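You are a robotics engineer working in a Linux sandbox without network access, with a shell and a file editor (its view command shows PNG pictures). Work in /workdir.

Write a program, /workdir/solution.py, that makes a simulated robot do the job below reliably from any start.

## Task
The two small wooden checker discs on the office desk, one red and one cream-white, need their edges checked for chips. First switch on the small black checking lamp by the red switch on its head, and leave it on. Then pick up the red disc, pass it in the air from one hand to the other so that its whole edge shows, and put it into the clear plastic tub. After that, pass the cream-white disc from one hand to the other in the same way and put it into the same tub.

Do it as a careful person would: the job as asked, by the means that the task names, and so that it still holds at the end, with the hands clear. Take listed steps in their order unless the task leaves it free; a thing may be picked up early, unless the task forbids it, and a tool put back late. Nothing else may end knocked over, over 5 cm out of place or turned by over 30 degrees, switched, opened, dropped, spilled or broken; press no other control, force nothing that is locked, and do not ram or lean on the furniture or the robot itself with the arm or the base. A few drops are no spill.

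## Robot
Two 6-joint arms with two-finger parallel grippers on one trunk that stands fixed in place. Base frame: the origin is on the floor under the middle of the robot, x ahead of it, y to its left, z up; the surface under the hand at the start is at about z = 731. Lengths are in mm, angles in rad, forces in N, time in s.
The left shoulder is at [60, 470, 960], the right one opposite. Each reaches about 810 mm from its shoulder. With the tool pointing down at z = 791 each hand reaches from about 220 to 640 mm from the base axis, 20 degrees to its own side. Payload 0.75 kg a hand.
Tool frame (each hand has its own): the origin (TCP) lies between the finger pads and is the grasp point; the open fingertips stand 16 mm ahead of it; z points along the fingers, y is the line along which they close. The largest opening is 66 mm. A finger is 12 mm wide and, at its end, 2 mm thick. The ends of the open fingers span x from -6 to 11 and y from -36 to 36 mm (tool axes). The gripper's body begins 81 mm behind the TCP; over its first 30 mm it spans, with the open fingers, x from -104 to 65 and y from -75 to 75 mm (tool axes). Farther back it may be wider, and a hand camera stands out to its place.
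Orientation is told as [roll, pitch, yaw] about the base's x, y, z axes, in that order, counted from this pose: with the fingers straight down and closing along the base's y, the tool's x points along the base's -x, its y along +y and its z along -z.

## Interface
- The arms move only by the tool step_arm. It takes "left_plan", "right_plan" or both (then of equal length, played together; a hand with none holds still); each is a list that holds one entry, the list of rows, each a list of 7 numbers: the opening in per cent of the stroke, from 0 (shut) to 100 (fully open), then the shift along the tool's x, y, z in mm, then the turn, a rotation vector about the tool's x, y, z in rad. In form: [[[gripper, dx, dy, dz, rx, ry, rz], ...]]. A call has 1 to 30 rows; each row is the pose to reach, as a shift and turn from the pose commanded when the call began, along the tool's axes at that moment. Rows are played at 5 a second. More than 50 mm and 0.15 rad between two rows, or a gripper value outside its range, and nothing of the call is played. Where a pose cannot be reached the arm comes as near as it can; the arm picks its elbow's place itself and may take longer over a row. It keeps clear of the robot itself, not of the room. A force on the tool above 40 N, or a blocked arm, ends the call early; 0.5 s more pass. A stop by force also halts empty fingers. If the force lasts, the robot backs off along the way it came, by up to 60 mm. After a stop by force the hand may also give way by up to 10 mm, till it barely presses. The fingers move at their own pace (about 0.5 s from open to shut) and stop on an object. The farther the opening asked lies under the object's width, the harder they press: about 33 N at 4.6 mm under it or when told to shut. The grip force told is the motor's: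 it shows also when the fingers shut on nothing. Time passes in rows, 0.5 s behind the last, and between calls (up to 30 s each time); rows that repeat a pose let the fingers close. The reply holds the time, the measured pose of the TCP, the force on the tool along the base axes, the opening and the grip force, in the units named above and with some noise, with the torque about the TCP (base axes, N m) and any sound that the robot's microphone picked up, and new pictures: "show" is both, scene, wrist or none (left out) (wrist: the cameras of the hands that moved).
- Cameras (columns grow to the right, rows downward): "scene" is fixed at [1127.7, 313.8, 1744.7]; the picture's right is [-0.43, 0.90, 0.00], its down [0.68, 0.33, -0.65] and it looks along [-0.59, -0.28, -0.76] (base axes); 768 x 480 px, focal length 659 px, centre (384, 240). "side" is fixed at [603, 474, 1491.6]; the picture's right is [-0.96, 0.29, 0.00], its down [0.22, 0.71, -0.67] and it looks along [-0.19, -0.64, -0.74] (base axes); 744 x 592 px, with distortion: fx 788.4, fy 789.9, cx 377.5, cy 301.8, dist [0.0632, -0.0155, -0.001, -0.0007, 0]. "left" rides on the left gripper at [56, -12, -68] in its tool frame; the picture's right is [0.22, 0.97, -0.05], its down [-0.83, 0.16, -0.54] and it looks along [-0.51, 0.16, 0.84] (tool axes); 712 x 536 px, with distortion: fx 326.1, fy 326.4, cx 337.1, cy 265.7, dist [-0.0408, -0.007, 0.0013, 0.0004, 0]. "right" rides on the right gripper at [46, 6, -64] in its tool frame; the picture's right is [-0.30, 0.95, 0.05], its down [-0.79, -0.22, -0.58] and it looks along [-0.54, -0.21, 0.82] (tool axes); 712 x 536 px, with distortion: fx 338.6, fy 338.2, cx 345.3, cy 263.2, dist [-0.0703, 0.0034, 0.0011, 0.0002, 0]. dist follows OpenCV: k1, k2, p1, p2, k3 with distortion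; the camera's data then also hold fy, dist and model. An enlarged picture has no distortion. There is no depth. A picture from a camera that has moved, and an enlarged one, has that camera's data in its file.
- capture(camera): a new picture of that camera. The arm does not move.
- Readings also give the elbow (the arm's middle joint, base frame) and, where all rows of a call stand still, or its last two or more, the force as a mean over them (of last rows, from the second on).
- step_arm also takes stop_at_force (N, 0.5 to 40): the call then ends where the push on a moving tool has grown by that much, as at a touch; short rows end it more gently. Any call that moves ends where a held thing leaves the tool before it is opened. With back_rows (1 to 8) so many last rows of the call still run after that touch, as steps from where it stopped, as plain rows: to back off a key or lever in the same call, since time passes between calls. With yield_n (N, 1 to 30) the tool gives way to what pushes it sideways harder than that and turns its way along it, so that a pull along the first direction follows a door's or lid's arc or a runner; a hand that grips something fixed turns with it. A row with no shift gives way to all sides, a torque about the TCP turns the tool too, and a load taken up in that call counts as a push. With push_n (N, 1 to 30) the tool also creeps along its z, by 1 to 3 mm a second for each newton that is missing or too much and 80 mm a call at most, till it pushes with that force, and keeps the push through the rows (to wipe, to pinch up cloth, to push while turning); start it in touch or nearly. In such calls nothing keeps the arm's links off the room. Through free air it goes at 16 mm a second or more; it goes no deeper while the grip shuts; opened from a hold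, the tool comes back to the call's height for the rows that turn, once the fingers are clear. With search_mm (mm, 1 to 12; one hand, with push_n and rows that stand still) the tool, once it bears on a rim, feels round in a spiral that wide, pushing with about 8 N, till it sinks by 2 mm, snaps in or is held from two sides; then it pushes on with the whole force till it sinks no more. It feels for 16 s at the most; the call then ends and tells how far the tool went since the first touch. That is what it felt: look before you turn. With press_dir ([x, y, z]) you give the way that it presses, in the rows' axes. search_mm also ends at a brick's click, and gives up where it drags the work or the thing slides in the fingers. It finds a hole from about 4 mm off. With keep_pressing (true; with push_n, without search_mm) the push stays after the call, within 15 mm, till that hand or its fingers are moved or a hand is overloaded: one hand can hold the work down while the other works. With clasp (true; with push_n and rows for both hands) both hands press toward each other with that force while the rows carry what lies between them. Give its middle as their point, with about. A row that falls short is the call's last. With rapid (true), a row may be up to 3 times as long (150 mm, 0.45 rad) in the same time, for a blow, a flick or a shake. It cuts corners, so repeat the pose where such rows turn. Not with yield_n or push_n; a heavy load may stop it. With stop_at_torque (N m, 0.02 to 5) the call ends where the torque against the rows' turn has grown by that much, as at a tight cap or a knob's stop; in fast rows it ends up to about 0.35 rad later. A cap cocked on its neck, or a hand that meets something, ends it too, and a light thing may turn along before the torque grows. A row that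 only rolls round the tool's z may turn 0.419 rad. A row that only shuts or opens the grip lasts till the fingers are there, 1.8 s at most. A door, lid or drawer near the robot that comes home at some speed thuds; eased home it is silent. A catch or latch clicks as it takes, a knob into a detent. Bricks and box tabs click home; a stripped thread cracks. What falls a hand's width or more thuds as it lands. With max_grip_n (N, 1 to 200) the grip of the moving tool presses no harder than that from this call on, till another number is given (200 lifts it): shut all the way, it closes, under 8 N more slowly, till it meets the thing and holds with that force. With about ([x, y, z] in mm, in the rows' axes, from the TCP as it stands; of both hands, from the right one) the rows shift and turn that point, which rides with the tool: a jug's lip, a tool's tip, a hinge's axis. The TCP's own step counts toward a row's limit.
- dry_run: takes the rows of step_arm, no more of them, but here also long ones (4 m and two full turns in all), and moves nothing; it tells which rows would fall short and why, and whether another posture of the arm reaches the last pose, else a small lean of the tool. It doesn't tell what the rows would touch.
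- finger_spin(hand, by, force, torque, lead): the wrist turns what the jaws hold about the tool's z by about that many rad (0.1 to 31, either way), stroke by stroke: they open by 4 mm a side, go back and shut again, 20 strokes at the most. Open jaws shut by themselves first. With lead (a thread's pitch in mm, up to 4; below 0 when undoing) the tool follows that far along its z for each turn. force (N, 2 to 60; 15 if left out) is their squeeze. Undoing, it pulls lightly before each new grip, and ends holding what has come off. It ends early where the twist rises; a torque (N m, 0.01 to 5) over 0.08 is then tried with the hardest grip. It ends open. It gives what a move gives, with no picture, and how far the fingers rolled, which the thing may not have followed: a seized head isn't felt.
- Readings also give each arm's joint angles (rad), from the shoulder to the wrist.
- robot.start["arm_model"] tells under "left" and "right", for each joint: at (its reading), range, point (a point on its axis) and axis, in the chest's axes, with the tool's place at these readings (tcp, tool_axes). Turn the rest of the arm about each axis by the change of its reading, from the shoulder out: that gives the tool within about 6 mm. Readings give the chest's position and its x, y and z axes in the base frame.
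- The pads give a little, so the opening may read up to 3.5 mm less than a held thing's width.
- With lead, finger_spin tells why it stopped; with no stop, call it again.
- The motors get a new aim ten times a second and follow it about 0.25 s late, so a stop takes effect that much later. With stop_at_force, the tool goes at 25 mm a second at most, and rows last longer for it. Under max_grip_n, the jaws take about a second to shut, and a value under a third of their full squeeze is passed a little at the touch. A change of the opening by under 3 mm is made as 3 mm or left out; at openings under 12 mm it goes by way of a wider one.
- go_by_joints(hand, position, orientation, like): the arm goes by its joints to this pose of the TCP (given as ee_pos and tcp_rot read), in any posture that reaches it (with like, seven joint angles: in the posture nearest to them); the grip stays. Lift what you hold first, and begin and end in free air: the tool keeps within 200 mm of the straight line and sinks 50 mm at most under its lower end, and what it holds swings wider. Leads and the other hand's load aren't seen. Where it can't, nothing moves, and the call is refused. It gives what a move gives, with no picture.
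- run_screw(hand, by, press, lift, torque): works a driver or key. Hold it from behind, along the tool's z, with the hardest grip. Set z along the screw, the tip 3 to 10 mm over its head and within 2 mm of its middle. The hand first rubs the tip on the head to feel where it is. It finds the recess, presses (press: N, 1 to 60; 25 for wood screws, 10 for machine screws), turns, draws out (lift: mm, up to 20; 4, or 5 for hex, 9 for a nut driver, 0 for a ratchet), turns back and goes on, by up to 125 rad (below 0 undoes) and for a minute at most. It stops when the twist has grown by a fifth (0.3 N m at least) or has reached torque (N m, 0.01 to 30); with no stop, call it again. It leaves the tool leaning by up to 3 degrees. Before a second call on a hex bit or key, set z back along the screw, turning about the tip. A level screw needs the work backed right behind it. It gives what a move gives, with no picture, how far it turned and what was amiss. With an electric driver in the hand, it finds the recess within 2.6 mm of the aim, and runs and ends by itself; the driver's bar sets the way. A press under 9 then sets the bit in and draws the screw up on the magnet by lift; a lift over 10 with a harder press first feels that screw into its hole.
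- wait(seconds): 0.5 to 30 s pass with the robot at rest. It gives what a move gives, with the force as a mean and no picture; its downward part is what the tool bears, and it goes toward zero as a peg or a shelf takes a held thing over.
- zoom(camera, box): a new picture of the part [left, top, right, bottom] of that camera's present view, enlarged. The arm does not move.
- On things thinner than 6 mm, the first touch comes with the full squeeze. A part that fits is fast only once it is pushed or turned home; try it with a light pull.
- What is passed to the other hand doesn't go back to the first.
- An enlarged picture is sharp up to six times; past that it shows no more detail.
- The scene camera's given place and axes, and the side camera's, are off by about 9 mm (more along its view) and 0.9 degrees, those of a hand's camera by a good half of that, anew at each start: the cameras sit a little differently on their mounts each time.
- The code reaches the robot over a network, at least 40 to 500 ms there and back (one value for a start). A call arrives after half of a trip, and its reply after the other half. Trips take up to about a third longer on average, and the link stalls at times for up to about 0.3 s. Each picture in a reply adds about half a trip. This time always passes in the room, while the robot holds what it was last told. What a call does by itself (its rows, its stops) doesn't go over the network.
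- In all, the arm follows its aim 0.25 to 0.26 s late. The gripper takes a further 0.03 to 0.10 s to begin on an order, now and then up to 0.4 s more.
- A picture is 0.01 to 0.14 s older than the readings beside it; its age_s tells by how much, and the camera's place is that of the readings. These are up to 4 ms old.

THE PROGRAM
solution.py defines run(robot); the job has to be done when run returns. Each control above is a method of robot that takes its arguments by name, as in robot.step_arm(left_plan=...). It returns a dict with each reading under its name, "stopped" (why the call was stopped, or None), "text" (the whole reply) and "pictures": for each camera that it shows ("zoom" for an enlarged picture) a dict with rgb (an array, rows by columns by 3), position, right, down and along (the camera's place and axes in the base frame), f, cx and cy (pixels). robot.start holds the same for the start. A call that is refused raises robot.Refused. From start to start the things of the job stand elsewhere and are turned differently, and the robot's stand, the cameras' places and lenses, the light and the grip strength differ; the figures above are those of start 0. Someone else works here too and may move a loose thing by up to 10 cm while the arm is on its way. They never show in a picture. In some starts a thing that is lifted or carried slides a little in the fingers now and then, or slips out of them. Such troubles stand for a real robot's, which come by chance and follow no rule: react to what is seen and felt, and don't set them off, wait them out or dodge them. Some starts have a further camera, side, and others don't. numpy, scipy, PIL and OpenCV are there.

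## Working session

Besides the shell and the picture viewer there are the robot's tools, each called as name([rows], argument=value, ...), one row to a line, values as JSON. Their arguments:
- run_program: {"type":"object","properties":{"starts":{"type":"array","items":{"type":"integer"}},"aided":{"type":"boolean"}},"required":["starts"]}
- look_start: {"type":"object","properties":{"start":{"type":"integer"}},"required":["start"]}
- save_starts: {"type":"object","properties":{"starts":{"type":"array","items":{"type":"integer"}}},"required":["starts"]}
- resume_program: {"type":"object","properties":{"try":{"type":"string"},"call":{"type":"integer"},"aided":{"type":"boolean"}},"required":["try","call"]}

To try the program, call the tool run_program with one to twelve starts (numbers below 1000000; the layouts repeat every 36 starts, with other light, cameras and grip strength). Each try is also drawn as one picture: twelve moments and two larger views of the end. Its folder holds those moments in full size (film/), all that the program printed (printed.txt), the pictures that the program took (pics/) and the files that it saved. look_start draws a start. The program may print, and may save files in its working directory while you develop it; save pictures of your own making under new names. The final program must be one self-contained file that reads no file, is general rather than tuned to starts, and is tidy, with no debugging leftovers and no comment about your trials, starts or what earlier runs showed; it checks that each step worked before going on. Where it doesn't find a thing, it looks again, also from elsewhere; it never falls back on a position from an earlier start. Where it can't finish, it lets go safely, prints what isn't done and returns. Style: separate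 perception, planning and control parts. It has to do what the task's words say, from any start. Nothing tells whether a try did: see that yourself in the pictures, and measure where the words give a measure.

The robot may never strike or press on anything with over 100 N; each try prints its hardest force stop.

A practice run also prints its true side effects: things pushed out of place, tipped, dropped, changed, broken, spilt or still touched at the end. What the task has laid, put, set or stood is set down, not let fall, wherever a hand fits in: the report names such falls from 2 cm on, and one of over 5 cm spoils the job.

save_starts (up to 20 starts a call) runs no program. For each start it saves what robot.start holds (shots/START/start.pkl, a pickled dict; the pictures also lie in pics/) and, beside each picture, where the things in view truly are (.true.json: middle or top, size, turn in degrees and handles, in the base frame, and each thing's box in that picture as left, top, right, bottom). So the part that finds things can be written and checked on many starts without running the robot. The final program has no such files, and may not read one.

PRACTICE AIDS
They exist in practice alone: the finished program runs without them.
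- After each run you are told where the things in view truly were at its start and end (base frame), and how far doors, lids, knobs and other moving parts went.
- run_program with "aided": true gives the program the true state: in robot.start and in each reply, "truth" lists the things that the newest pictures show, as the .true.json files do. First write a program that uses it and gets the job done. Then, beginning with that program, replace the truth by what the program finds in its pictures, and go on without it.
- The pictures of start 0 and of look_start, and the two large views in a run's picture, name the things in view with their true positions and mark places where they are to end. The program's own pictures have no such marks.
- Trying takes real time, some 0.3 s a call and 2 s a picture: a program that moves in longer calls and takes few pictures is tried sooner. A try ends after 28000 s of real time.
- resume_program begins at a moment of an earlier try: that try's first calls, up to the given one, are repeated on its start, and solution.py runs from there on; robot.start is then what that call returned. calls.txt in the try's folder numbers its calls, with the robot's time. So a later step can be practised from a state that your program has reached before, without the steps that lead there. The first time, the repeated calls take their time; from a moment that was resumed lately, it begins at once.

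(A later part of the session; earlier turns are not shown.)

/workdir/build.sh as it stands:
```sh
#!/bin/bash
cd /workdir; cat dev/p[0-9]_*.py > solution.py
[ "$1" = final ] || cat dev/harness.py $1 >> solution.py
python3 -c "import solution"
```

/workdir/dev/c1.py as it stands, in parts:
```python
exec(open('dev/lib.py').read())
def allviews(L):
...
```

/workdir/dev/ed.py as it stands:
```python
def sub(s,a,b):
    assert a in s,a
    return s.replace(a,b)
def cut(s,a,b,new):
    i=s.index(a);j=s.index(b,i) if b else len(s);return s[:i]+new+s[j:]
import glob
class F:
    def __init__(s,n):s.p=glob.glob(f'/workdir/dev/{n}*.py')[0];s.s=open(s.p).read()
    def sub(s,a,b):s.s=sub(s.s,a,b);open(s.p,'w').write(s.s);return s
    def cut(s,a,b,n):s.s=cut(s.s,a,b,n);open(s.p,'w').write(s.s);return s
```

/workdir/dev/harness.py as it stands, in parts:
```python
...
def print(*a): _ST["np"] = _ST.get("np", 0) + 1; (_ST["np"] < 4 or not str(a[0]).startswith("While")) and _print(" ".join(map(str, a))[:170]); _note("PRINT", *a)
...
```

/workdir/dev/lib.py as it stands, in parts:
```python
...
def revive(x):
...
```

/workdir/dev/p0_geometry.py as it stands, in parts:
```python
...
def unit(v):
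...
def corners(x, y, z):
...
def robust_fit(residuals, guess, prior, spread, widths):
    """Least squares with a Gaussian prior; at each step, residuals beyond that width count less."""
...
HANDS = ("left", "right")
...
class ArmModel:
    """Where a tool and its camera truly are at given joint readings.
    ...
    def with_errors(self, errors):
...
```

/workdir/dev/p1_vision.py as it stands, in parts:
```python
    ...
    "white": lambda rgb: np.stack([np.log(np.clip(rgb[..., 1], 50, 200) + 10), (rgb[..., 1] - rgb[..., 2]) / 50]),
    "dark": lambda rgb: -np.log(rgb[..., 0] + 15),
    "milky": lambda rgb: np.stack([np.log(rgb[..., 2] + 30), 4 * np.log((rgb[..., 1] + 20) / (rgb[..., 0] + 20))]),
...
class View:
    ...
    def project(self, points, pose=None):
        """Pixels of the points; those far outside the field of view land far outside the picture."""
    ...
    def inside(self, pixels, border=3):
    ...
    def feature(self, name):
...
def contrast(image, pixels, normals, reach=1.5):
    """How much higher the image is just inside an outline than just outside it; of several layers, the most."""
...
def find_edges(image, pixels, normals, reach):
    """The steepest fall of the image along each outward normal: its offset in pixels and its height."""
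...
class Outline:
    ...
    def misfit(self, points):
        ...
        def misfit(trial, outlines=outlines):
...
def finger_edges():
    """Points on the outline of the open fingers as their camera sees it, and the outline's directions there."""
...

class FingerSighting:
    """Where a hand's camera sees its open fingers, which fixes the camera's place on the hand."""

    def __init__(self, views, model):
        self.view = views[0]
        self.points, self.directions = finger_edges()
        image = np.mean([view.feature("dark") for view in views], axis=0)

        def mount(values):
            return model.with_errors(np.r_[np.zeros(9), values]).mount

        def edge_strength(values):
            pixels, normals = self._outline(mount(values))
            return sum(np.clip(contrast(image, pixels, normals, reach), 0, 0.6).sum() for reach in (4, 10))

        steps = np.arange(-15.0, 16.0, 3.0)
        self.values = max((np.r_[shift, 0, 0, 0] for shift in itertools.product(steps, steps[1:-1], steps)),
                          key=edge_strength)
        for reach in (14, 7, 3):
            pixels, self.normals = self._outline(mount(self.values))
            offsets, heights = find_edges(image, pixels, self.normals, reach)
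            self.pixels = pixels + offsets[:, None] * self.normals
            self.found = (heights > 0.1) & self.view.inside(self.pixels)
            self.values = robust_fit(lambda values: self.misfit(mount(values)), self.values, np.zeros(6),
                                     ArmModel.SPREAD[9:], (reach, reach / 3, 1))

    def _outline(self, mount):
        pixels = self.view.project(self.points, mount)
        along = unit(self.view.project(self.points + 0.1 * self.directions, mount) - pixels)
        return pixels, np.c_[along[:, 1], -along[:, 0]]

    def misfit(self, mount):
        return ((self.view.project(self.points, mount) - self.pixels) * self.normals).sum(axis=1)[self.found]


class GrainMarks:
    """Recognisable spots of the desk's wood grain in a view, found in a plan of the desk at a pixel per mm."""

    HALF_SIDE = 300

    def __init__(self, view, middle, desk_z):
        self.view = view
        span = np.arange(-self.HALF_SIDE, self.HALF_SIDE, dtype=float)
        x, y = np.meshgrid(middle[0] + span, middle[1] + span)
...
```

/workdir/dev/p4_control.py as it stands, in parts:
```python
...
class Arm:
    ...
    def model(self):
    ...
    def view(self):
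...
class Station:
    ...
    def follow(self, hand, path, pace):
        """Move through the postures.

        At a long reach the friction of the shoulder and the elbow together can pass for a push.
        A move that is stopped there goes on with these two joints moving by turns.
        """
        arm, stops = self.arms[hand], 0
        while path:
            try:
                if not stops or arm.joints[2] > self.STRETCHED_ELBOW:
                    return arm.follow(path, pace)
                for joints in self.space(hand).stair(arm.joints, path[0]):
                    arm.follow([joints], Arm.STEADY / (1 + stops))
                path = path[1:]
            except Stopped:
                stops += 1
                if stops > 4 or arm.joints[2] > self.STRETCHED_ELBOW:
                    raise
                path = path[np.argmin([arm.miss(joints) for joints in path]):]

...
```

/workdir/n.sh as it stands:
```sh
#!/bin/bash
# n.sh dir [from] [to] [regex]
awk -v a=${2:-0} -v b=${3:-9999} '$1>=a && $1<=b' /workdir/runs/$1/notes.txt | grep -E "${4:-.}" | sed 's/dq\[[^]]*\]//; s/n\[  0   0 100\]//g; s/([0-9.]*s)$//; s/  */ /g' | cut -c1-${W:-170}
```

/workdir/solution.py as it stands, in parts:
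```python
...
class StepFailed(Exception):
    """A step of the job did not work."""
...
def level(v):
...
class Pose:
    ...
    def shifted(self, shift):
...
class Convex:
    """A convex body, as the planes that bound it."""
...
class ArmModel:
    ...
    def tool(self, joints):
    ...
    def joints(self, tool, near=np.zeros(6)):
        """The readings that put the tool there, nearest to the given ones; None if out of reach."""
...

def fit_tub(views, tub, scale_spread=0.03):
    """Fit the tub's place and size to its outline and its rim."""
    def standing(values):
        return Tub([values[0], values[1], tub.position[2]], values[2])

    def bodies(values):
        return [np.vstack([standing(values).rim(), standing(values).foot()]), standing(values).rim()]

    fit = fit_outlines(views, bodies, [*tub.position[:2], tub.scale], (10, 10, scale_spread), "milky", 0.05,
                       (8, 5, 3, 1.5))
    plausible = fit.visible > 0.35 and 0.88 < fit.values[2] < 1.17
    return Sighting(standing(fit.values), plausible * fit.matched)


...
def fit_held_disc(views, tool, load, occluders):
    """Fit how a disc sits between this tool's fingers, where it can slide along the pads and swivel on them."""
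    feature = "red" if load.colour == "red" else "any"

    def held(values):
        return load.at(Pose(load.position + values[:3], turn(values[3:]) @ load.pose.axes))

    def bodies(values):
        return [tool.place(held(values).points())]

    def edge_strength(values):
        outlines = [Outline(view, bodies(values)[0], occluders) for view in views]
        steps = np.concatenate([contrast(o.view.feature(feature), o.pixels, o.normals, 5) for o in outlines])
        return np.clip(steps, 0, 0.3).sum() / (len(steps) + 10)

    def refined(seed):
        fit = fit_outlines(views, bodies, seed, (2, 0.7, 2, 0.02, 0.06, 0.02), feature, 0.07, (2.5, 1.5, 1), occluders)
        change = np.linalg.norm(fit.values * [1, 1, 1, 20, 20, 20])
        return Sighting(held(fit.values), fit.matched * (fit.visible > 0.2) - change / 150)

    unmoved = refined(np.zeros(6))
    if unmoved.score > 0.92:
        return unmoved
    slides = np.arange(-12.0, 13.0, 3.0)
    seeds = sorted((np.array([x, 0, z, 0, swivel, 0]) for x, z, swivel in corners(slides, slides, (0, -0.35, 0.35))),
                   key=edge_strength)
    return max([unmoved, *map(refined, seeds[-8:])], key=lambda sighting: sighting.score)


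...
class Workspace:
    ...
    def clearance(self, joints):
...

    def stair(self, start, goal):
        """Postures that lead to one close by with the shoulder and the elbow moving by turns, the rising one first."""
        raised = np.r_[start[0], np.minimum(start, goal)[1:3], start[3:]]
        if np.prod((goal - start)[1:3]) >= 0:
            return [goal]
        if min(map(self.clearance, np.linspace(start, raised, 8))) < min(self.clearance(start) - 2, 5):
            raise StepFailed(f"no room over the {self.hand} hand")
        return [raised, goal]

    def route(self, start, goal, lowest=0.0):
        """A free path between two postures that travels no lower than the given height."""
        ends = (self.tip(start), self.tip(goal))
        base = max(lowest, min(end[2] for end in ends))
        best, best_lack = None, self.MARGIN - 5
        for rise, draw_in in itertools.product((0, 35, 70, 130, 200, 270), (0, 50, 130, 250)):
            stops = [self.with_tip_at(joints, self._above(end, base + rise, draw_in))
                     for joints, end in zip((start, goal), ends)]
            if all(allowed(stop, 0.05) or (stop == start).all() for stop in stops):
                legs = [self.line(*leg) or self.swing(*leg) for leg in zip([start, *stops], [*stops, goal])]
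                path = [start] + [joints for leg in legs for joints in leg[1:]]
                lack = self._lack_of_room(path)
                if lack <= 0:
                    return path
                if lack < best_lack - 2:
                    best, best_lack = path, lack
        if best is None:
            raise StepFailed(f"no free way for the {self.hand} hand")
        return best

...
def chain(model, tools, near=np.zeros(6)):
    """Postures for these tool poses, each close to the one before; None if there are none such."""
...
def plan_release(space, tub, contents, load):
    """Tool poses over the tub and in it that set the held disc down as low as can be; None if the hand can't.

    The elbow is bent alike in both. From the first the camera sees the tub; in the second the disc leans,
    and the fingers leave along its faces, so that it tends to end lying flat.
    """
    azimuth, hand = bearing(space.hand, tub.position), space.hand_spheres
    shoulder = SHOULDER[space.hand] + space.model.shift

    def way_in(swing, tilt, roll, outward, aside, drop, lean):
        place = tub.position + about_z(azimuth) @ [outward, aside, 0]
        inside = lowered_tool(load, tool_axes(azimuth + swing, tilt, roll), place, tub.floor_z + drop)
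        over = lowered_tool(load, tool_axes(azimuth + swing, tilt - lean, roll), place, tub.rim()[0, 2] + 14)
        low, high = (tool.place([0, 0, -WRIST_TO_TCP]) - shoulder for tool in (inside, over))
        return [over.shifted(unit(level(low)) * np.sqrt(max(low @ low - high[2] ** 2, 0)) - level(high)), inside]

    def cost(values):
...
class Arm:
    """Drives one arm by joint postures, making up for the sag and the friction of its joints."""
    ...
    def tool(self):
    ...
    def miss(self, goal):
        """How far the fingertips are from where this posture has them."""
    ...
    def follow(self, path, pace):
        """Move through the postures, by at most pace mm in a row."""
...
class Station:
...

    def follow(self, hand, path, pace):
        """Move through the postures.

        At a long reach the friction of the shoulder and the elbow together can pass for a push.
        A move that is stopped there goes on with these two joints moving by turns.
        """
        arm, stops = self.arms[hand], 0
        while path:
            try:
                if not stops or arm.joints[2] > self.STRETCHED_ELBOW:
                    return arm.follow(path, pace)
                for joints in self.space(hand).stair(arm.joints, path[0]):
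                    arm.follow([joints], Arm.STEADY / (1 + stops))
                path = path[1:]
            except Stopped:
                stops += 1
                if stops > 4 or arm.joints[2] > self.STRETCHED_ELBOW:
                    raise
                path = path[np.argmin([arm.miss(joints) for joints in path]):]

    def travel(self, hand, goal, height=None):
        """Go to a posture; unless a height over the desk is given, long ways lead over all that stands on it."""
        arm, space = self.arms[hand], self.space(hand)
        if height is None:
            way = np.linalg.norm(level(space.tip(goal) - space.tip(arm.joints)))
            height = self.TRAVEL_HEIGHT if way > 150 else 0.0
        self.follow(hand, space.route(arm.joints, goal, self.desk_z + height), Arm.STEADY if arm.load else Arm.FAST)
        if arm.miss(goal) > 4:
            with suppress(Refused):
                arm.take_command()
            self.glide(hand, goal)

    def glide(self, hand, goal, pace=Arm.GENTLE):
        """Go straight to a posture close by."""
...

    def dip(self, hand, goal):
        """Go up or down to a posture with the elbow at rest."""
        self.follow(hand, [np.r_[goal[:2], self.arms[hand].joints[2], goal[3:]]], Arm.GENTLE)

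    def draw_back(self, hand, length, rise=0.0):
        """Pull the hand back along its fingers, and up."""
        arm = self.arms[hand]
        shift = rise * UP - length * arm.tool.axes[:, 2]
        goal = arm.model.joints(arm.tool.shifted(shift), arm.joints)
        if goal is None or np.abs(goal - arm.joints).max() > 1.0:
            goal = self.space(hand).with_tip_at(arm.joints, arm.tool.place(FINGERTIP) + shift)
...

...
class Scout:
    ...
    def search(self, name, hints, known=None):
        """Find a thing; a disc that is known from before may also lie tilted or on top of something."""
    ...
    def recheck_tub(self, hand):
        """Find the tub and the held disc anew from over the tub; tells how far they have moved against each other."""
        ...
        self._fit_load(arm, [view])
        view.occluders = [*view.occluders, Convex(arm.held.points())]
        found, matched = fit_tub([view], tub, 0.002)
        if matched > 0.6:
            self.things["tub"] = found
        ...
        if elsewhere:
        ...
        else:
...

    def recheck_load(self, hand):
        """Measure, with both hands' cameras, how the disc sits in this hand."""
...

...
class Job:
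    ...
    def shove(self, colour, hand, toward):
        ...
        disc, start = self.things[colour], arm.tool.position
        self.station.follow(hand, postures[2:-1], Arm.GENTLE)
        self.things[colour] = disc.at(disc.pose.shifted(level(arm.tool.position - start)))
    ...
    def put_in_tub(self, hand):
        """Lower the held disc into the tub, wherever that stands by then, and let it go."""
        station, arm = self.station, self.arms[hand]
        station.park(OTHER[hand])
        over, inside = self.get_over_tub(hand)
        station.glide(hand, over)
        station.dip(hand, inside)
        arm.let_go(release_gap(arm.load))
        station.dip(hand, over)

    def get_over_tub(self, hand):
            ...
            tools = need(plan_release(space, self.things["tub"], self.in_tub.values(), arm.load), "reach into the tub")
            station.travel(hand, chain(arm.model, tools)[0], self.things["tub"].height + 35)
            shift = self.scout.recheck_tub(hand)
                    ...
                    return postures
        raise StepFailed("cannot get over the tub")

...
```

View /tmp/a.png

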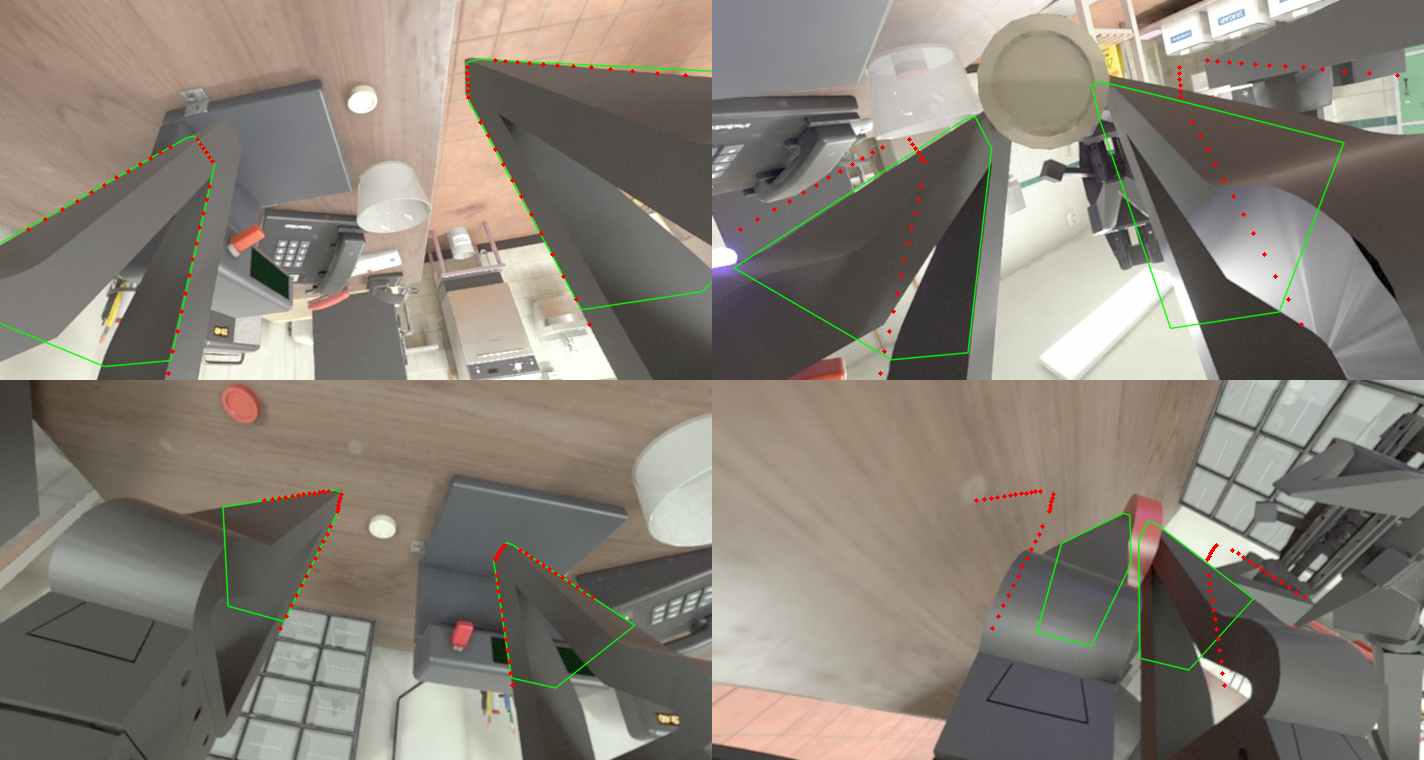

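```bash
cd /workdir && cat > dev/c2.py <<'E'
__name__='x'
exec(open('dev/c1.py').read())
fn='/tmp/surveys.pkl'
S=pickle.load(open(fn,'rb')) if os.path.exists(fn) else {}
for f in sorted(glob.glob('runs/0[1-9]*_start*/log.pkl')):
    d=f.split('/')[1];st=int(d.split('start')[1])
    if st in S: continue
    try:
        raw=[a for n,c,a,k,r,T in pickle.load(open(f,'rb')) if n=='survey']
    except Exception as e: print(d,e);continue
    if raw:S[st]=raw[0]
pickle.dump(S,open(fn,'wb'));print(sorted(S))
E
python3 dev/c2.py; cat > /tmp/a.py <<'E'
exec(open('dev/lib.py').read())
S=pickle.load(open('/tmp/surveys.pkl','rb'))
src=open('dev/p1_vision.py').read();src=src[src.index('class FingerSighting'):src.index('class GrainMarks')]
Old=FingerSighting
exec(src.replace('np.mean([view.feature("dark") for view in views], axis=0)','-np.max([cv2.GaussianBlur(view.rgb[...,0].astype(np.float32),(0,0),.8) for view in views], axis=0)/110'))
for st in sorted(S):
    views,mid,models=revive(S[st])
    for h in HANDS:
        own=[v for v in views if v.hand==h];m=ArmModel(h,models[h].given_mount)
        f=FingerSighting(own,m);r=f.misfit(m.with_errors(np.r_[np.zeros(9),f.values]).mount)
        d=f.values[:3]-models[h].errors[9:12]
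        if np.abs(d).max()>1 or (np.abs(r)<1).sum()<54:print(st,h,f.values[:3].round(1),d.round(1),(np.abs(r)<1).sum())
E
time python3 /tmp/a.py
```

```text
013_start33 Ran out of input
013_start6 Ran out of input
013_start9 Ran out of input
[1, 2, 3, 4, 5, 7, 8, 10, 11, 12, 13, 14, 15, 16, 17, 18, 20, 21, 22, 23, 24, 25, 26, 27, 28, 29, 30, 31, 32, 34, 35, 1001, 5302, 77003, 123404, 654305, 999906]
5 left [ 7.9 -2.6 -3.7] [-0.2  0.8 -1.1] 60
13 right [ 7.1  3.4 -9.5] [-0.5  0.4 -1.1] 57
29 right [-10.6   2.1  18. ] [ 0.  -0.2 -0.1] 46
77003 right [-0.4 -7.9  0.1] [-2.   2.8  4.4] 58
real	0m11.817s
user	0m11.635s
sys	0m0.363s
```

```bash
cd /workdir && cat >> /tmp/a.py <<'E'
E
python3 - <<'E'
s=open('/tmp/a.py').read();s=s[:s.index('for st in sorted')]
exec(s)
ims=[]
for st,h in((29,'right'),(77003,'right')):
    views,mid,models=revive(S[st]);own=[v for v in views if v.hand==h];m=ArmModel(h,models[h].given_mount)
    f=FingerSighting(own,m);im=np.max([v.rgb[...,::-1] for v in own],0).copy()
    for mt,c in((m.with_errors(np.r_[np.zeros(9),f.values]).mount,(0,255,0)),(models[h].mount,(0,0,255)),(m.mount,(255,0,0))):
        for p in own[0].project(f.points,mt): cv2.circle(im,tuple(p.round().astype(int).tolist()),2,c,-1)
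    ims.append(im[100:480])
cv2.imwrite('/tmp/a.png',np.hstack(ims))
E
```

```text
(no output)
```

View /tmp/a.png

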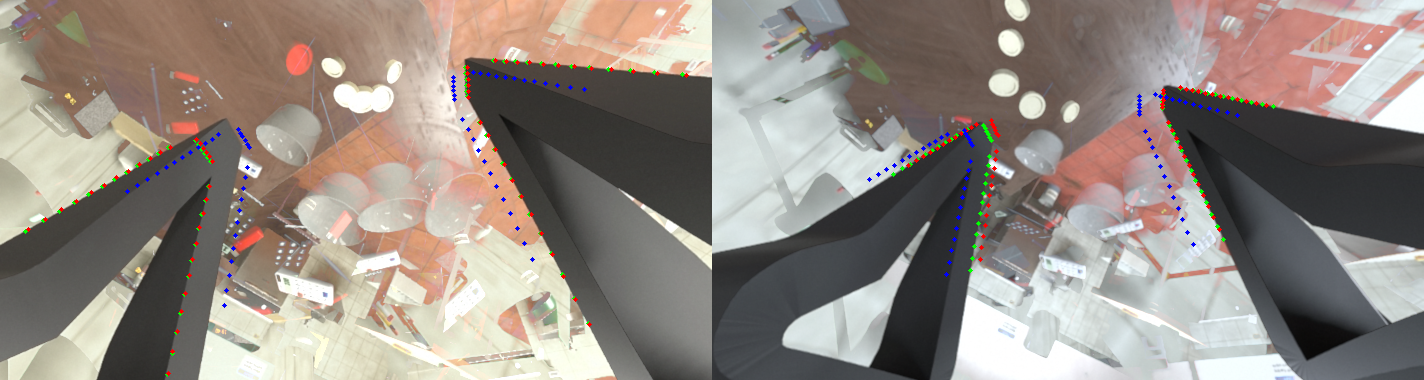

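```bash
cd /workdir && cat > /tmp/e.py <<'E'
exec(open('dev/ed.py').read())
F('p1').cut('    def __init__(self, views, model):\n        self.view = views[0]','class GrainMarks','''    def __init__(self, views, model):
        self.view, self.model = views[0], model
        self.points, self.directions = finger_edges()
        self.image = np.min([view.feature("dark") for view in views], axis=0)
        steps = np.arange(-18.0, 19.0, 3.0)
        seeds = sorted((np.r_[shift, 0, 0, 0] for shift in corners(steps, steps[1:-1], steps)),
                       key=lambda values: self._edge_strength(values, (5, 14)))
        self.values = self._refined(max(map(self._refined, seeds[-24:]),
                                        key=lambda values: self._edge_strength(values, (2, 5))))

    def misfit(self, mount):
        return ((self.view.project(self.points, mount) - self.pixels) * self.normals).sum(axis=1)[self.found]

    def _mount(self, values):
        return self.model.with_errors(np.r_[np.zeros(9), values]).mount

    def _outline(self, values):
        pixels = self.view.project(self.points, self._mount(values))
        along = unit(self.view.project(self.points + 0.1 * self.directions, self._mount(values)) - pixels)
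        return pixels, np.c_[along[:, 1], -along[:, 0]]

    def _edge_strength(self, values, reaches):
        pixels, normals = self._outline(values)
        return sum(np.clip(contrast(self.image, pixels, normals, reach), 0, 0.5).sum() for reach in reaches)

    def _refined(self, values):
        """Lock onto the edges near the outline that these errors of the mount give, and fit the errors to them."""
        for reach in (14, 7, 3):
            pixels, self.normals = self._outline(values)
            offsets, heights = find_edges(self.image, pixels, self.normals, reach)
            self.pixels = pixels + offsets[:, None] * self.normals
            self.found = (heights > 0.07) & self.view.inside(self.pixels)
            values = robust_fit(lambda trial: self.misfit(self._mount(trial)), values, np.zeros(6),
                                ArmModel.SPREAD[9:], (reach, reach / 3, 1))
        return values


''').sub('"dark": lambda rgb: -np.log(rgb[..., 0] + 15),','"dark": lambda rgb: (0.4 * rgb[..., 2] - 1.4 * rgb[..., 0]) / 110,')
E
python3 /tmp/e.py; grep -n '"dark"' dev/p*.py; cat > /tmp/a.py <<'E'
exec(open('dev/lib.py').read())
S=pickle.load(open('/tmp/surveys.pkl','rb'));A=[]
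for st in sorted(S):
    views,mid,models=revive(S[st])
    for h in HANDS:
        own=[v for v in views if v.hand==h];m=ArmModel(h,models[h].given_mount)
        f=FingerSighting(own,m);r=f.misfit(m.with_errors(np.r_[np.zeros(9),f.values]).mount)
        d=f.values[:3]-models[h].errors[9:12];A.append(np.r_[f.values[:3],np.degrees(f.values[3:])])
        if np.abs(d).max()>1 or (np.abs(r)<1).sum()<56:print(st,h,A[-1].round(1),d.round(1),(np.abs(r)<1).sum())
print(np.std(A,0),np.abs(A).max(0))
E
time python3 /tmp/a.py
```

```text
dev/p1_vision.py:20:    "dark": lambda rgb: (0.4 * rgb[..., 2] - 1.4 * rgb[..., 0]) / 110,
dev/p1_vision.py:190:        self.image = np.min([view.feature("dark") for view in views], axis=0)
5 left [ 7.9 -2.6 -3.7  0.1 -0.1 -0.3] [-0.2  0.7 -1.1] 60
12 right [-0.5 -6.   6.5  0.4  0.2 -0.1] [ 0.1 -0.  -0.6] 55
13 right [ 6.9  3.5 -9.5  0.   0.   0.1] [-0.6  0.5 -1.1] 58
29 right [-5.9 -1.9  5.5 -0.   0.2 -0.3] [  4.7  -4.2 -12.6] 56
77003 right [-0.4 -7.9  0.2  0.1 -0.2  0.2] [-2.   2.7  4.4] 59
[4.73 3.42 5.93 0.19 0.17 0.25] [12.42 10.6  14.5   0.65  0.39  0.72]
real	0m27.925s
user	0m27.779s
sys	0m0.319s
```

```bash
cd /workdir && W=120 ./n.sh 020_start654305 127 175 'follow|PRINT|!!' | sed 's/the force on the tool.*//; s/ d\[[^]]*\]//' | head -40; sed -n 128,138p runs/020_start654305/calls.txt | cut -c1-200
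```

```text
128 285.8 !! stopped in row 3 (left hand): 
130 288.1 follow left miss 1.2 tip[727.5 243.1 110.2] F[ 6 -2 -7]
131 290.1 follow left miss 3.0 tip[730.2 242. 142. ] F[-4 1 -8]
132 291.5 !! stopped in row 3 (left hand): 
134 294.2 follow left miss 7.0 tip[718.3 250.2 113.1] F[29 -9 0]
135 296.6 follow left miss 1.8 tip[721.8 249.8 145.3] F[ 9 -3 -6]
136 298.7 follow left miss 6.6 tip[711.3 257.7 122.5] F[13 -4 4]
137 301.1 follow left miss 2.3 tip[715.4 256.9 159. ] F[ 37 -12 1]
138 303.1 follow left miss 0.6 tip[707. 264.6 137.8] F[ 6 -3 5]
139 305.6 follow left miss 1.6 tip[710.3 264.7 169. ] F[27 -8 -1]
140 307.8 follow left miss 2.9 tip[697. 273.1 145.4] F[ 6 -3 -6]
141 309.8 follow left miss 2.9 tip[698.2 272.7 165.5] F[ -2 0 -10]
142 311.6 follow left miss 1.9 tip[690.6 280.7 155.3] F[ 0 -1 -7]
143 313.9 follow left miss 1.5 tip[692.7 281.5 179.9] F[22 -5 -2]
144 315.7 follow left miss 1.6 tip[684.2 286.4 165.5] F[24 -8 -1]
145 317.8 follow left miss 1.1 tip[685. 286.5 187.7] F[24 -5 0]
146 319.7 follow left miss 8.5 tip[674.4 295.2 165.9] F[10 -3 -1]
147 321.9 follow left miss 1.9 tip[676.4 294.9 193.3] F[28 -6 1]
148 323.7 follow left miss 3.4 tip[668.8 302. 179.9] F[ 1 -1 4]
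149 325.8 follow left miss 1.6 tip[669. 302.8 201.3] F[14 -3 -3]
150 327.6 follow left miss 4.6 tip[661. 310.1 187.8] F[-15 2 -1]
151 329.8 follow left miss 2.4 tip[661.2 310.6 210. ] F[ 6 -1 -6]
152 331.6 follow left miss 3.5 tip[654.4 316.3 197.8] F[18 -4 4]
153 333.1 follow left miss 2.0 tip[655.4 316.6 199.9] F[-12 3 -6]
154 334.5 follow left miss 1.2 tip[655.5 316.4 200. ] F[15 -3 1]
156 337.6 follow left miss 0.9 tip[634.4 262.9 204.6] F[ 27 -10 2]
158 346.5 follow left miss 1.3 tip[736.2 235.9 102.5] F[-32 10 0]
160 350.5 follow left miss 1.6 tip[654.7 316.7 200.6] F[26 -5 1]
162 353.7 follow left miss 1.6 tip[634.2 263.4 205.3] F[ 27 -10 3]
163 354.5 PRINT While passing the red disc over and into the tub: cannot get over the tub
166 366.4 follow left miss 1.1 tip[742.3 245.3 101.7] F[-32 9 2]
168 368.6 !! stopped in row 3 (left hand): 
170 371.0 follow left miss 1.8 tip[736.4 250.1 119.7] F[21 -6 -5]
171 372.5 !! stopped in row 4 (left hand): 
173 374.7 follow left miss 4.3 tip[731.7 252.9 108. ] F[-17 6 2]
174 377.5 !! stopped in row 9 (left hand): 
128 285.8 s step_arm
129 286.6 s go_by_joints
130 288.1 s step_arm
131 290.1 s step_arm
132 291.5 s step_arm
133 292.4 s go_by_joints
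134 294.2 s step_arm
135 296.6 s step_arm
136 298.7 s step_arm
137 301.1 s step_arm
138 303.1 s step_arm
```

```bash
cd /workdir && cat > /tmp/e.py <<'E'
exec(open('dev/ed.py').read())
F('p3').cut('    def stair(self','    def route(self','''    def hop(self, start, path):
        """Postures that cover the path's first bit with shoulder and elbow first both rising, then both sinking.

        The rest of the path is given with them.
        """
        count = 1 + len(list(itertools.takewhile(lambda joints: abs(joints[1] - start[1]) < 0.08, path[1:4])))
        goal = path[count - 1]
        raised = np.r_[start[0], np.minimum(start, goal)[1:3] - 0.012, start[3:]]
        if min(map(self.clearance, np.linspace(start, raised, 8))) < min(self.clearance(start) - 5, 5):
            raise StepFailed(f"no room over the {self.hand} hand")
        return [raised, goal], path[count:]

''').sub('''        return [over.shifted(unit(level(low)) * np.sqrt(max(low @ low - high[2] ** 2, 0)) - level(high)), inside]
''','''        reach = np.sqrt(max(1.01 * low @ low - high[2] ** 2, 0))
        return [over.shifted(reach * unit(level(low)) - level(high)), inside]
''').sub('''    The elbow is bent alike in both. From the first the camera sees the tub; in the second the disc leans,
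    and the fingers leave along its faces, so that it tends to end lying flat.
''','''    Between them, shoulder and elbow turn the same way. From the first the camera sees the tub; in the second
    the disc leans, and the fingers leave along its faces, so that it tends to end lying flat.
''')
F('p4').cut('    def follow(self, hand, path, pace):','    def travel(','''    def follow(self, hand, path, pace=Arm.GENTLE):
        """Move through the postures.

        At a long reach, the friction of a shoulder and an elbow that turn against each other passes for a push.
        A move that is stopped there goes on in hops.
        """
        arm, stops = self.arms[hand], 0
        while path:
            try:
                if not stops or arm.joints[2] > self.STRETCHED_ELBOW:
                    part, rest = path, []
                else:
                    part, rest = self.space(hand).hop(arm.joints, path)
                arm.follow(part, min(pace, Arm.STEADY / stops) if stops else pace)
                path = rest
            except Stopped:
                stops += 1
                if stops > 4 or arm.joints[2] > self.STRETCHED_ELBOW:
                    raise
                path = path[np.argmin([arm.miss(joints) for joints in path]):]

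''').cut('    def dip(self','    def draw_back','')
F('p2').sub('(0, -0.35, 0.35))),','swivels)),').sub('    slides = np.arange(-12.0, 13.0, 3.0)\n','    slides, swivels = np.arange(-12.0, 13.0, 3.0), np.linspace(-0.8, 0.8, 5)\n').sub('plausible = fit.visible > 0.35 and 0.88','plausible = fit.visible > least_visible and 0.88').sub('def fit_tub(views, tub, scale_spread=0.03):','def fit_tub(views, tub, scale_spread=0.03, least_visible=0.35):')
F('p5').sub('''        station.dip(hand, inside)''','''        station.follow(hand, [inside])''').sub('station.dip(hand, over)','station.follow(hand, [over])').sub('postures[2:-1], Arm.GENTLE)','postures[2:-1])').cut('        found, matched = fit_tub([view], tub, 0.002)\n        if matched > 0.6:','    def recheck_load','''        found, matched = fit_tub([view], tub, 0.002, 0.2)
        if matched > 0.6:
            self.things["tub"] = found
        else:
            self.search("tub", [tub.position])
        return self.things["tub"].position - tub.position - slide

''').sub('''        view.occluders = [*view.occluders, Convex(arm.held''','''        slide = arm.tool.axes @ (arm.load.position - load.position)
        view.occluders = [*view.occluders, Convex(arm.held''').cut('            station.travel(hand, chain(arm.model, tools)[0]','        raise StepFailed("cannot get over the tub")','''            station.travel(hand, chain(arm.model, tools)[0], height)
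            shift = self.scout.recheck_tub(hand)
            postures = np.linalg.norm(shift) < 6 and chain(arm.model, [tool.shifted(shift) for tool in tools])
            if postures:
                station.travel(hand, postures[0], height if arm.miss(postures[0]) > 15 else 0.0)
                return postures
''').sub('''        station, arm = self.station, self.arms[hand]
        for _ in range(5):
            space = station.space(hand, release_gap''','''        station, arm, height = self.station, self.arms[hand], self.things["tub"].height + 35
        for _ in range(5):
            space = station.space(hand, release_gap''').sub('''        station.glide(hand, over)
        station.follow(hand, [inside])''','''        station.follow(hand, [inside])''')
E
python3 /tmp/e.py; ./build.sh; grep -n -A22 "def get_over_tub" solution.py | head -24
```

```text
1999:    def get_over_tub(self, hand):
2000-        """Carry the disc to where the camera confirms the tub beneath it; gives the postures over and in it."""
2001-        station, arm, height = self.station, self.arms[hand], self.things["tub"].height + 35
2002-        for _ in range(5):
2003-            space = station.space(hand, release_gap(arm.load), "tub", alone=True)
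2004-            tools = need(plan_release(space, self.things["tub"], self.in_tub.values(), arm.load), "reach into the tub")
2005-            station.travel(hand, chain(arm.model, tools)[0], height)
2006-            shift = self.scout.recheck_tub(hand)
2007-            postures = np.linalg.norm(shift) < 6 and chain(arm.model, [tool.shifted(shift) for tool in tools])
2008-            if postures:
2009-                station.travel(hand, postures[0], height if arm.miss(postures[0]) > 15 else 0.0)
2010-                return postures
2011-        raise StepFailed("cannot get over the tub")
2012-
2013-    def clear_away(self, hand):
2014-        """Lay down on the bare desk what the hand still holds, and park it."""
2015-        station, arm = self.station, self.arms[hand]
2016-        if arm.load:
2017-            with suppress(StepFailed):
2018-                station.park(OTHER[hand])
2019-            over, down = need(plan_set_down(station.space(hand), arm.load, station.free_spot(hand)), "lay the disc down")
2020-            station.travel(hand, over)
2021-            station.glide(hand, down)
```

```bash
cd /workdir && cat > /tmp/e.py <<'E'
exec(open('dev/ed.py').read())
F('p4').cut('''                    part, rest = path, []''','            except Stopped:\n                stops += 1','''                    return arm.follow(path, pace)
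                postures, rest = self.space(hand).hop(arm.joints, path)
                for joints in postures:
                    arm.follow([joints], min(pace, Arm.STEADY / stops))
                path = rest
''')
E
python3 /tmp/e.py; ./build.sh
```

```text
(no output)
```

run_program(starts=[29,654305,77003,123404,16])

```text
start 29: the program ran to its end; ended at 354 s after 135 calls; force stops 1, the hardest at 40 N; side effects: none; picture: runs/021_start29/film.png
truly, at the start (base frame, mm): bill lamp switch middle [562.0, -137.0, 877.0], turned to -25.0 degrees (shut -25.0, open 25.0); checker middle [398.0, -177.0, 736.0], turned -176.0 degrees; clear deli tub middle [609.0, 78.0, 765.0], turned 61.0 degrees; checker middle [492.0, -48.0, 736.0], turned -60.0 degrees
truly, at the end (base frame, mm): bill lamp switch middle [562.0, -137.0, 889.0], turned to 25.0 degrees (shut -25.0, open 25.0); checker middle [628.0, 66.0, 750.0], turned -131.0 degrees; clear deli tub middle [609.0, 78.0, 765.0], turned 61.0 degrees; checker middle [602.0, 48.0, 750.0], turned -33.0 degrees; spare knob middle [560.0, -615.0, 974.0], turned -162.0 degrees; top third spares cabinet drawer middle [586.0, -646.0, 979.0], slid to 0.0 (shut 0.0, open 125.0); top right spares cabinet drawer middle [514.0, -710.0, 979.0], slid to 0.0 (shut 0.0, open 125.0); spare knob middle [588.0, -648.0, 974.0], turned -106.0 degrees; second third spares cabinet drawer middle [586.0, -646.0, 906.0], slid to 0.0 (shut 0.0, open 125.0); second right spares cabinet drawer middle [514.0, -710.0, 906.0], slid to 0.0 (shut 0.0, open 125.0); top second spares cabinet drawer middle [659.0, -582.0, 979.0], slid to 0.0 (shut 0.0, open 125.0); top office desk drawer middle [355.0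, -378.0, 600.0], slid to 0.0 (shut 0.0, open 525.0)
truly, parts that move: bill lamp switch turns from -25 (shut) to 25 (open) degrees: -25 at the start, -25 to 25 on the way, 25 at the end; top office desk drawer slides from 0 (shut) to 525 (open) mm: 0 at the start, 0 to 0 on the way, 0 at the end; top left spares cabinet drawer slides from 0 (shut) to 125 (open) mm: 0 at the start, 0 to 0 on the way, 0 at the end; second left spares cabinet drawer slides from 0 (shut) to 125 (open) mm: 0 at the start, 0 to 0 on the way, 0 at the end; top second spares cabinet drawer slides from 0 (shut) to 125 (open) mm: 0 at the start, 0 to 0 on the way, 0 at the end; second second spares cabinet drawer slides from 0 (shut) to 125 (open) mm: 0 at the start, 0 to 0 on the way, 0 at the end; top third spares cabinet drawer slides from 0 (shut) to 125 (open) mm: 0 at the start, 0 to 0 on the way, 0 at the end; top right spares cabinet drawer slides from 0 (shut) to 125 (open) mm: 0 at the start, 0 to 0 on the way, 0 at the end
The lamp is on and both discs are in the tub.
calls 135 clock 353.8

start 654305: the program ran to its end; ended at 367 s after 164 calls; force stops 11, the hardest at 40 N; side effects: none; picture: runs/021_start654305/film.png
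truly, at the start (base frame, mm): bill lamp switch middle [602.0, -98.0, 878.0], turned to -25.0 degrees (shut -25.0, open 25.0); checker middle [294.0, -341.0, 737.0], turned 25.0 degrees; clear deli tub middle [744.0, 235.0, 767.0], turned -65.0 degrees; checker middle [490.0, -145.0, 737.0], turned -83.0 degrees
truly, at the end (base frame, mm): bill lamp switch middle [602.0, -98.0, 890.0], turned to 25.0 degrees (shut -25.0, open 25.0); checker middle [737.0, 214.0, 741.0], turned 125.0 degrees; clear deli tub middle [743.0, 235.0, 767.0], turned -65.0 degrees; checker middle [752.0, 262.0, 750.0], turned -160.0 degrees; rubber foot middle [570.0, -659.0, 897.0], turned 75.0 degrees; top right spares cabinet drawer middle [584.0, -673.0, 980.0], slid to 0.0 (shut 0.0, open 125.0); top third spares cabinet drawer middle [653.0, -605.0, 980.0], slid to 0.0 (shut 0.0, open 125.0)
truly, parts that move: bill lamp switch turns from -25 (shut) to 25 (open) degrees: -25 at the start, -25 to 25 on the way, 25 at the end; top office desk drawer slides from 0 (shut) to 525 (open) mm: 0 at the start, 0 to 0 on the way, 0 at the end; top second spares cabinet drawer slides from 0 (shut) to 125 (open) mm: 0 at the start, 0 to 0 on the way, 0 at the end; top third spares cabinet drawer slides from 0 (shut) to 125 (open) mm: 0 at the start, 0 to 0 on the way, 0 at the end; second second spares cabinet drawer slides from 0 (shut) to 125 (open) mm: 0 at the start, 0 to 0 on the way, 0 at the end; second third spares cabinet drawer slides from 0 (shut) to 125 (open) mm: 0 at the start, 0 to 0 on the way, 0 at the end; top left spares cabinet drawer slides from 0 (shut) to 125 (open) mm: 0 at the start, 0 to 0 on the way, 0 at the end; second left spares cabinet drawer slides from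 0 (shut) to 125 (open) mm: 0 at the start, 0 to 0 on the way, 0 at the end
While passing the white disc over and into the tub: stopped in row 2 (left hand): the force on the tool passed its limit at 40 N (the readings are from after the stop); t
The lamp is on and both discs are in the tub.
calls 164 clock 366.6

start 77003: the program ran to its end; ended at 303 s after 126 calls; force stops 0; side effects: none; picture: runs/021_start77003/film.png
truly, at the start (base frame, mm): bill lamp switch middle [585.0, -126.0, 881.0], turned to -25.0 degrees (shut -25.0, open 25.0); checker middle [322.0, -200.0, 739.0], turned 110.0 degrees; clear deli tub middle [626.0, 98.0, 768.0], turned -137.0 degrees; checker middle [529.0, -203.0, 739.0], turned 22.0 degrees; spare knob middle [590.0, -592.0, 977.0], turned -153.0 degrees
truly, at the end (base frame, mm): bill lamp switch middle [585.0, -126.0, 893.0], turned to 25.0 degrees (shut -25.0, open 25.0); checker middle [647.0, 86.0, 756.0], turned 49.0 degrees; clear deli tub middle [624.0, 99.0, 768.0], turned -137.0 degrees; checker middle [605.0, 80.0, 755.0], turned 159.0 degrees; spare knob middle [590.0, -592.0, 977.0], turned -153.0 degrees; top right spares cabinet drawer middle [532.0, -698.0, 982.0], slid to 0.0 (shut 0.0, open 125.0); rubber foot middle [519.0, -683.0, 900.0], turned 72.0 degrees; top third spares cabinet drawer middle [605.0, -635.0, 982.0], slid to 0.0 (shut 0.0, open 125.0); spare knob middle [607.0, -637.0, 977.0], turned -106.0 degrees; second right spares cabinet drawer middle [532.0, -698.0, 909.0], slid to 0.0 (shut 0.0, open 125.0); second third spares cabinet drawer middle [605.0, -635.0, 909.0], slid to 0.0 (shut 0.0, open 125.0)
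truly, parts that move: bill lamp switch turns from -25 (shut) to 25 (open) degrees: -25 at the start, -25 to 25 on the way, 25 at the end; top office desk drawer slides from 0 (shut) to 525 (open) mm: 0 at the start, 0 to 0 on the way, 0 at the end; top second spares cabinet drawer slides from 0 (shut) to 125 (open) mm: 0 at the start, 0 to 0 on the way, 0 at the end; top left spares cabinet drawer slides from 0 (shut) to 125 (open) mm: 0 at the start, 0 to 0 on the way, 0 at the end; second second spares cabinet drawer slides from 0 (shut) to 125 (open) mm: 0 at the start, 0 to 0 on the way, 0 at the end; second left spares cabinet drawer slides from 0 (shut) to 125 (open) mm: 0 at the start, 0 to 0 on the way, 0 at the end; top third spares cabinet drawer slides from 0 (shut) to 125 (open) mm: 0 at the start, 0 to 0 on the way, 0 at the end; third second spares cabinet drawer slides from 0 (shut) to 125 (open) mm: 0 at the start, 0 to 0 on the way, 0 at the end
The lamp is on and both discs are in the tub.
calls 126 clock 302.8

start 123404: the program ran to its end; ended at 308 s after 125 calls; force stops 0; side effects: none; picture: runs/021_start123404/film.png
truly, at the start (base frame, mm): bill lamp switch middle [585.0, -110.0, 876.0], turned to -25.0 degrees (shut -25.0, open 25.0); checker middle [312.0, -197.0, 735.0], turned 134.0 degrees; clear deli tub middle [684.0, 176.0, 765.0], turned 134.0 degrees; checker middle [434.0, -66.0, 735.0], turned 155.0 degrees
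truly, at the end (base frame, mm): bill lamp switch middle [585.0, -110.0, 888.0], turned to 25.0 degrees (shut -25.0, open 25.0); checker middle [673.0, 146.0, 750.0], turned 161.0 degrees; clear deli tub middle [684.0, 176.0, 765.0], turned 134.0 degrees; checker middle [694.0, 170.0, 739.0], turned -118.0 degrees; spare knob middle [610.0, -578.0, 973.0], turned 170.0 degrees; top right spares cabinet drawer middle [542.0, -684.0, 978.0], slid to 0.0 (shut 0.0, open 125.0); rubber foot middle [528.0, -669.0, 896.0], turned -107.0 degrees; top third spares cabinet drawer middle [614.0, -619.0, 978.0], slid to 0.0 (shut 0.0, open 125.0); spare knob middle [616.0, -621.0, 973.0], turned -105.0 degrees; second right spares cabinet drawer middle [542.0, -684.0, 905.0], slid to 0.0 (shut 0.0, open 125.0); second third spares cabinet drawer middle [614.0, -619.0, 905.0], slid to 0.0 (shut 0.0, open 125.0)
truly, parts that move: bill lamp switch turns from -25 (shut) to 25 (open) degrees: -25 at the start, -25 to 25 on the way, 25 at the end; top office desk drawer slides from 0 (shut) to 525 (open) mm: 0 at the start, 0 to 0 on the way, 0 at the end; top second spares cabinet drawer slides from 0 (shut) to 125 (open) mm: 0 at the start, 0 to 0 on the way, 0 at the end; top left spares cabinet drawer slides from 0 (shut) to 125 (open) mm: 0 at the start, 0 to 0 on the way, 0 at the end; second second spares cabinet drawer slides from 0 (shut) to 125 (open) mm: 0 at the start, 0 to 0 on the way, 0 at the end; second left spares cabinet drawer slides from 0 (shut) to 125 (open) mm: 0 at the start, 0 to 0 on the way, 0 at the end; top right spares cabinet drawer slides from 0 (shut) to 125 (open) mm: 0 at the start, 0 to 0 on the way, 0 at the end; top third spares cabinet drawer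 slides from 0 (shut) to 125 (open) mm: 0 at the start, 0 to 0 on the way, 0 at the end
The lamp is on and both discs are in the tub.
calls 125 clock 307.8

start 16: the program ran to its end; ended at 320 s after 122 calls; force stops 0; side effects: none; picture: runs/021_start16/film.png
truly, at the start (base frame, mm): bill lamp switch middle [601.0, -78.0, 875.0], turned to -25.0 degrees (shut -25.0, open 25.0); checker middle [386.0, -306.0, 734.0], turned -131.0 degrees; clear deli tub middle [721.0, 231.0, 763.0], turned 145.0 degrees; checker middle [482.0, -110.0, 734.0], turned -142.0 degrees
truly, at the end (base frame, mm): bill lamp switch middle [601.0, -78.0, 887.0], turned to 25.0 degrees (shut -25.0, open 25.0); checker middle [726.0, 253.0, 738.0], turned -26.0 degrees; clear deli tub middle [720.0, 231.0, 763.0], turned 145.0 degrees; checker middle [709.0, 213.0, 738.0], turned 4.0 degrees; spare knob middle [579.0, -565.0, 972.0], turned -168.0 degrees; top right spares cabinet drawer middle [550.0, -651.0, 977.0], slid to 0.0 (shut 0.0, open 125.0); rubber foot middle [536.0, -636.0, 895.0], turned -108.0 degrees; top third spares cabinet drawer middle [623.0, -587.0, 977.0], slid to 0.0 (shut 0.0, open 125.0); second right spares cabinet drawer middle [550.0, -651.0, 904.0], slid to 0.0 (shut 0.0, open 125.0); second third spares cabinet drawer middle [623.0, -587.0, 904.0], slid to 0.0 (shut 0.0, open 125.0); rubber foot middle [565.0, -668.0, 895.0], turned -170.0 degrees; third right spares cabinet drawer middle [550.0, -651.0, 831.0], slid to 0.0 (shut 0.0, open 125.0)
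truly, parts that move: bill lamp switch turns from -25 (shut) to 25 (open) degrees: -25 at the start, -25 to 25 on the way, 25 at the end; top office desk drawer slides from 0 (shut) to 525 (open) mm: 0 at the start, 0 to 0 on the way, 0 at the end; second second spares cabinet drawer slides from 0 (shut) to 125 (open) mm: 0 at the start, 0 to 0 on the way, 0 at the end; second third spares cabinet drawer slides from 0 (shut) to 125 (open) mm: 0 at the start, 0 to 0 on the way, 0 at the end; top second spares cabinet drawer slides from 0 (shut) to 125 (open) mm: 0 at the start, 0 to 0 on the way, 0 at the end; top third spares cabinet drawer slides from 0 (shut) to 125 (open) mm: 0 at the start, 0 to 0 on the way, 0 at the end; third second spares cabinet drawer slides from 0 (shut) to 125 (open) mm: 0 at the start, 0 to 0 on the way, 0 at the end; third third spares cabinet drawer slides from 0 (shut) to 125 (open) mm: 0 at the start, 0 to 0 on the way, 0 at the end
The lamp is on and both discs are in the tub.
calls 122 clock 320.1
```

```bash
cd /workdir && W=150 ./n.sh 021_start654305 76 175 'follow left|PRINT|!!|plan_rel|opening left' | sed 's/the force on the tool.*//; s/ d\[[^]]*\]//; s/(left hand)//; s/ left//' | grep -vE "tip\[ ?[2-4]" | head -60; ls runs/021_start654305; python3 -c "
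import json;print(json.load(open('runs/021_start654305/pics/000_left.json')).keys())"
```

```text
 78 166.3 #57 plan_release [[740.2 236.4 849.6] az-23 tilt36 xz-0.59 yz-0.03, [730. 240.6 794.6] az-23 tilt33 xz-0.54 yz-0.03] 
 80 181.7 follow miss 1.6 tip[745.7 233.3 99.6] F[-33 10 1]
 81 182.5 #60 plan_release [[736.7 233.4 850.4] az-20 tilt36 xz-0.58 yz-0.05, [731.7 235.2 795.2] az-20 tilt34 xz-0.56 yz-0.05] 
 82 188.7 follow miss 1.2 tip[742.1 231.1 102.8] F[-22 8 1]
 84 191.3 !! stopped in row 4 : 
 86 193.2 !! stopped in row 3 : 
 88 195.7 follow miss 1.7 tip[746.3 231.1 127.4] F[ 0 -1 -9]
 89 197.6 follow miss 2.0 tip[742.1 233.5 100.2] F[-10 4 3]
 90 200.4 follow miss 3.2 tip[735.4 235.8 44.2] F[ 9 -2 3]
 91 202.0 set_opening 17.0 -> 17.4
 92 205.0 follow miss 4.1 tip[743.5 233. 105.7] F[ 3 -1 -7]
 93 208.1 follow miss 3.6 tip[610.3 342.1 191.3] F[-20 3 -3]
 95 210.8 follow miss 0.9 tip[584.1 272. 192.2] F[26 -9 3]
114 253.6 set_opening 0.0 -> 8.4
119 264.7 #73 plan_release [[732.7 236.5 849.2] az-22 tilt34 xz-0.56 yz-0.03, [727.8 238.5 794. ] az-22 tilt32 xz-0.53 yz-0.03] 
121 280.7 follow miss 1.0 tip[737.3 233.5 100.2] F[-24 7 2]
122 281.5 #76 plan_release [[740.5 234. 848.6] az-21 tilt37 xz-0.59 yz-0.03, [731.4 237.4 794. ] az-21 tilt34 xz-0.55 yz-0.03] 
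123 288.2 follow miss 2.5 tip[747.2 230.1 102.2] F[0 2 3]
124 289.0 #79 plan_release [[739.2 233.6 848.6] az-24 tilt36 xz-0.59 yz-0.03, [731.5 236.9 794.3] az-24 tilt34 xz-0.56 yz-0.03] 
125 295.8 follow miss 1.2 tip[745.8 229.8 100.4] F[-32 9 1]
127 298.2 follow miss 1.3 tip[744.6 230.2 99.4] F[ 39 -10 -4]
128 301.0 !! stopped in row 11 : 
130 303.7 follow miss 1.9 tip[741.6 231.3 67.3] F[ 4 -3 -7]
131 305.7 follow miss 5.5 tip[738.1 231.9 50.7] F[4 0 5]
132 306.8 !! stopped in row 2 : 
133 307.6 PRINT While passing the white disc over and into the tub: stopped in row 2 : 
134 308.8 !! stopped in row 3 : 
136 312.1 !! stopped in row 8 : 
138 314.1 !! stopped in row 3 : 
140 317.6 !! stopped in row 10 : 
142 320.8 !! stopped in row 9 : 
145 324.6 !! stopped in row 3 : 
147 327.7 !! stopped in row 6 : 
149 331.2 follow miss 5.2 tip[751.1 227.8 312.8] F[13 -4 -2]
150 335.0 follow miss 6.1 tip[719.2 250. 199.4] F[12 -4 6]
151 337.7 follow miss 0.8 tip[721. 250. 261.6] F[ 0 1 -8]
152 340.3 follow miss 7.5 tip[697. 267.3 197.9] F[ 9 -4 4]
153 342.7 follow miss 2.0 tip[698.4 267.7 249.9] F[ 0 1 -7]
154 345.2 follow miss 2.0 tip[675.6 284.3 203.8] F[-4 1 3]
155 347.8 follow miss 4.1 tip[677.7 284.9 266.6] F[22 -5 3]
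156 350.8 follow miss 3.2 tip[641.4 310.1 202.7] F[-1 -1 2]
157 353.1 follow miss 2.2 tip[643.7 310.2 243.3] F[16 -3 0]
158 355.7 follow miss 1.0 tip[609.1 337.5 197. ] F[2 0 4]
159 357.3 follow miss 2.1 tip[612.1 337.8 210.5] F[10 -1 -3]
160 359.2 follow miss 2.0 tip[608. 337.1 188.8] F[1 0 5]
162 361.9 follow miss 2.6 tip[613.1 259.7 189.5] F[-31 15 -7]
164 366.6 PRINT The lamp is on and both discs are in the tub.
calls.txt
film
film.png
log.pkl
notes.txt
pics
printed.txt
solution.py
dict_keys(['position', 'right', 'down', 'along', 'f', 'cx', 'cy', 'fy', 'dist', 'model', 'age_s'])
```

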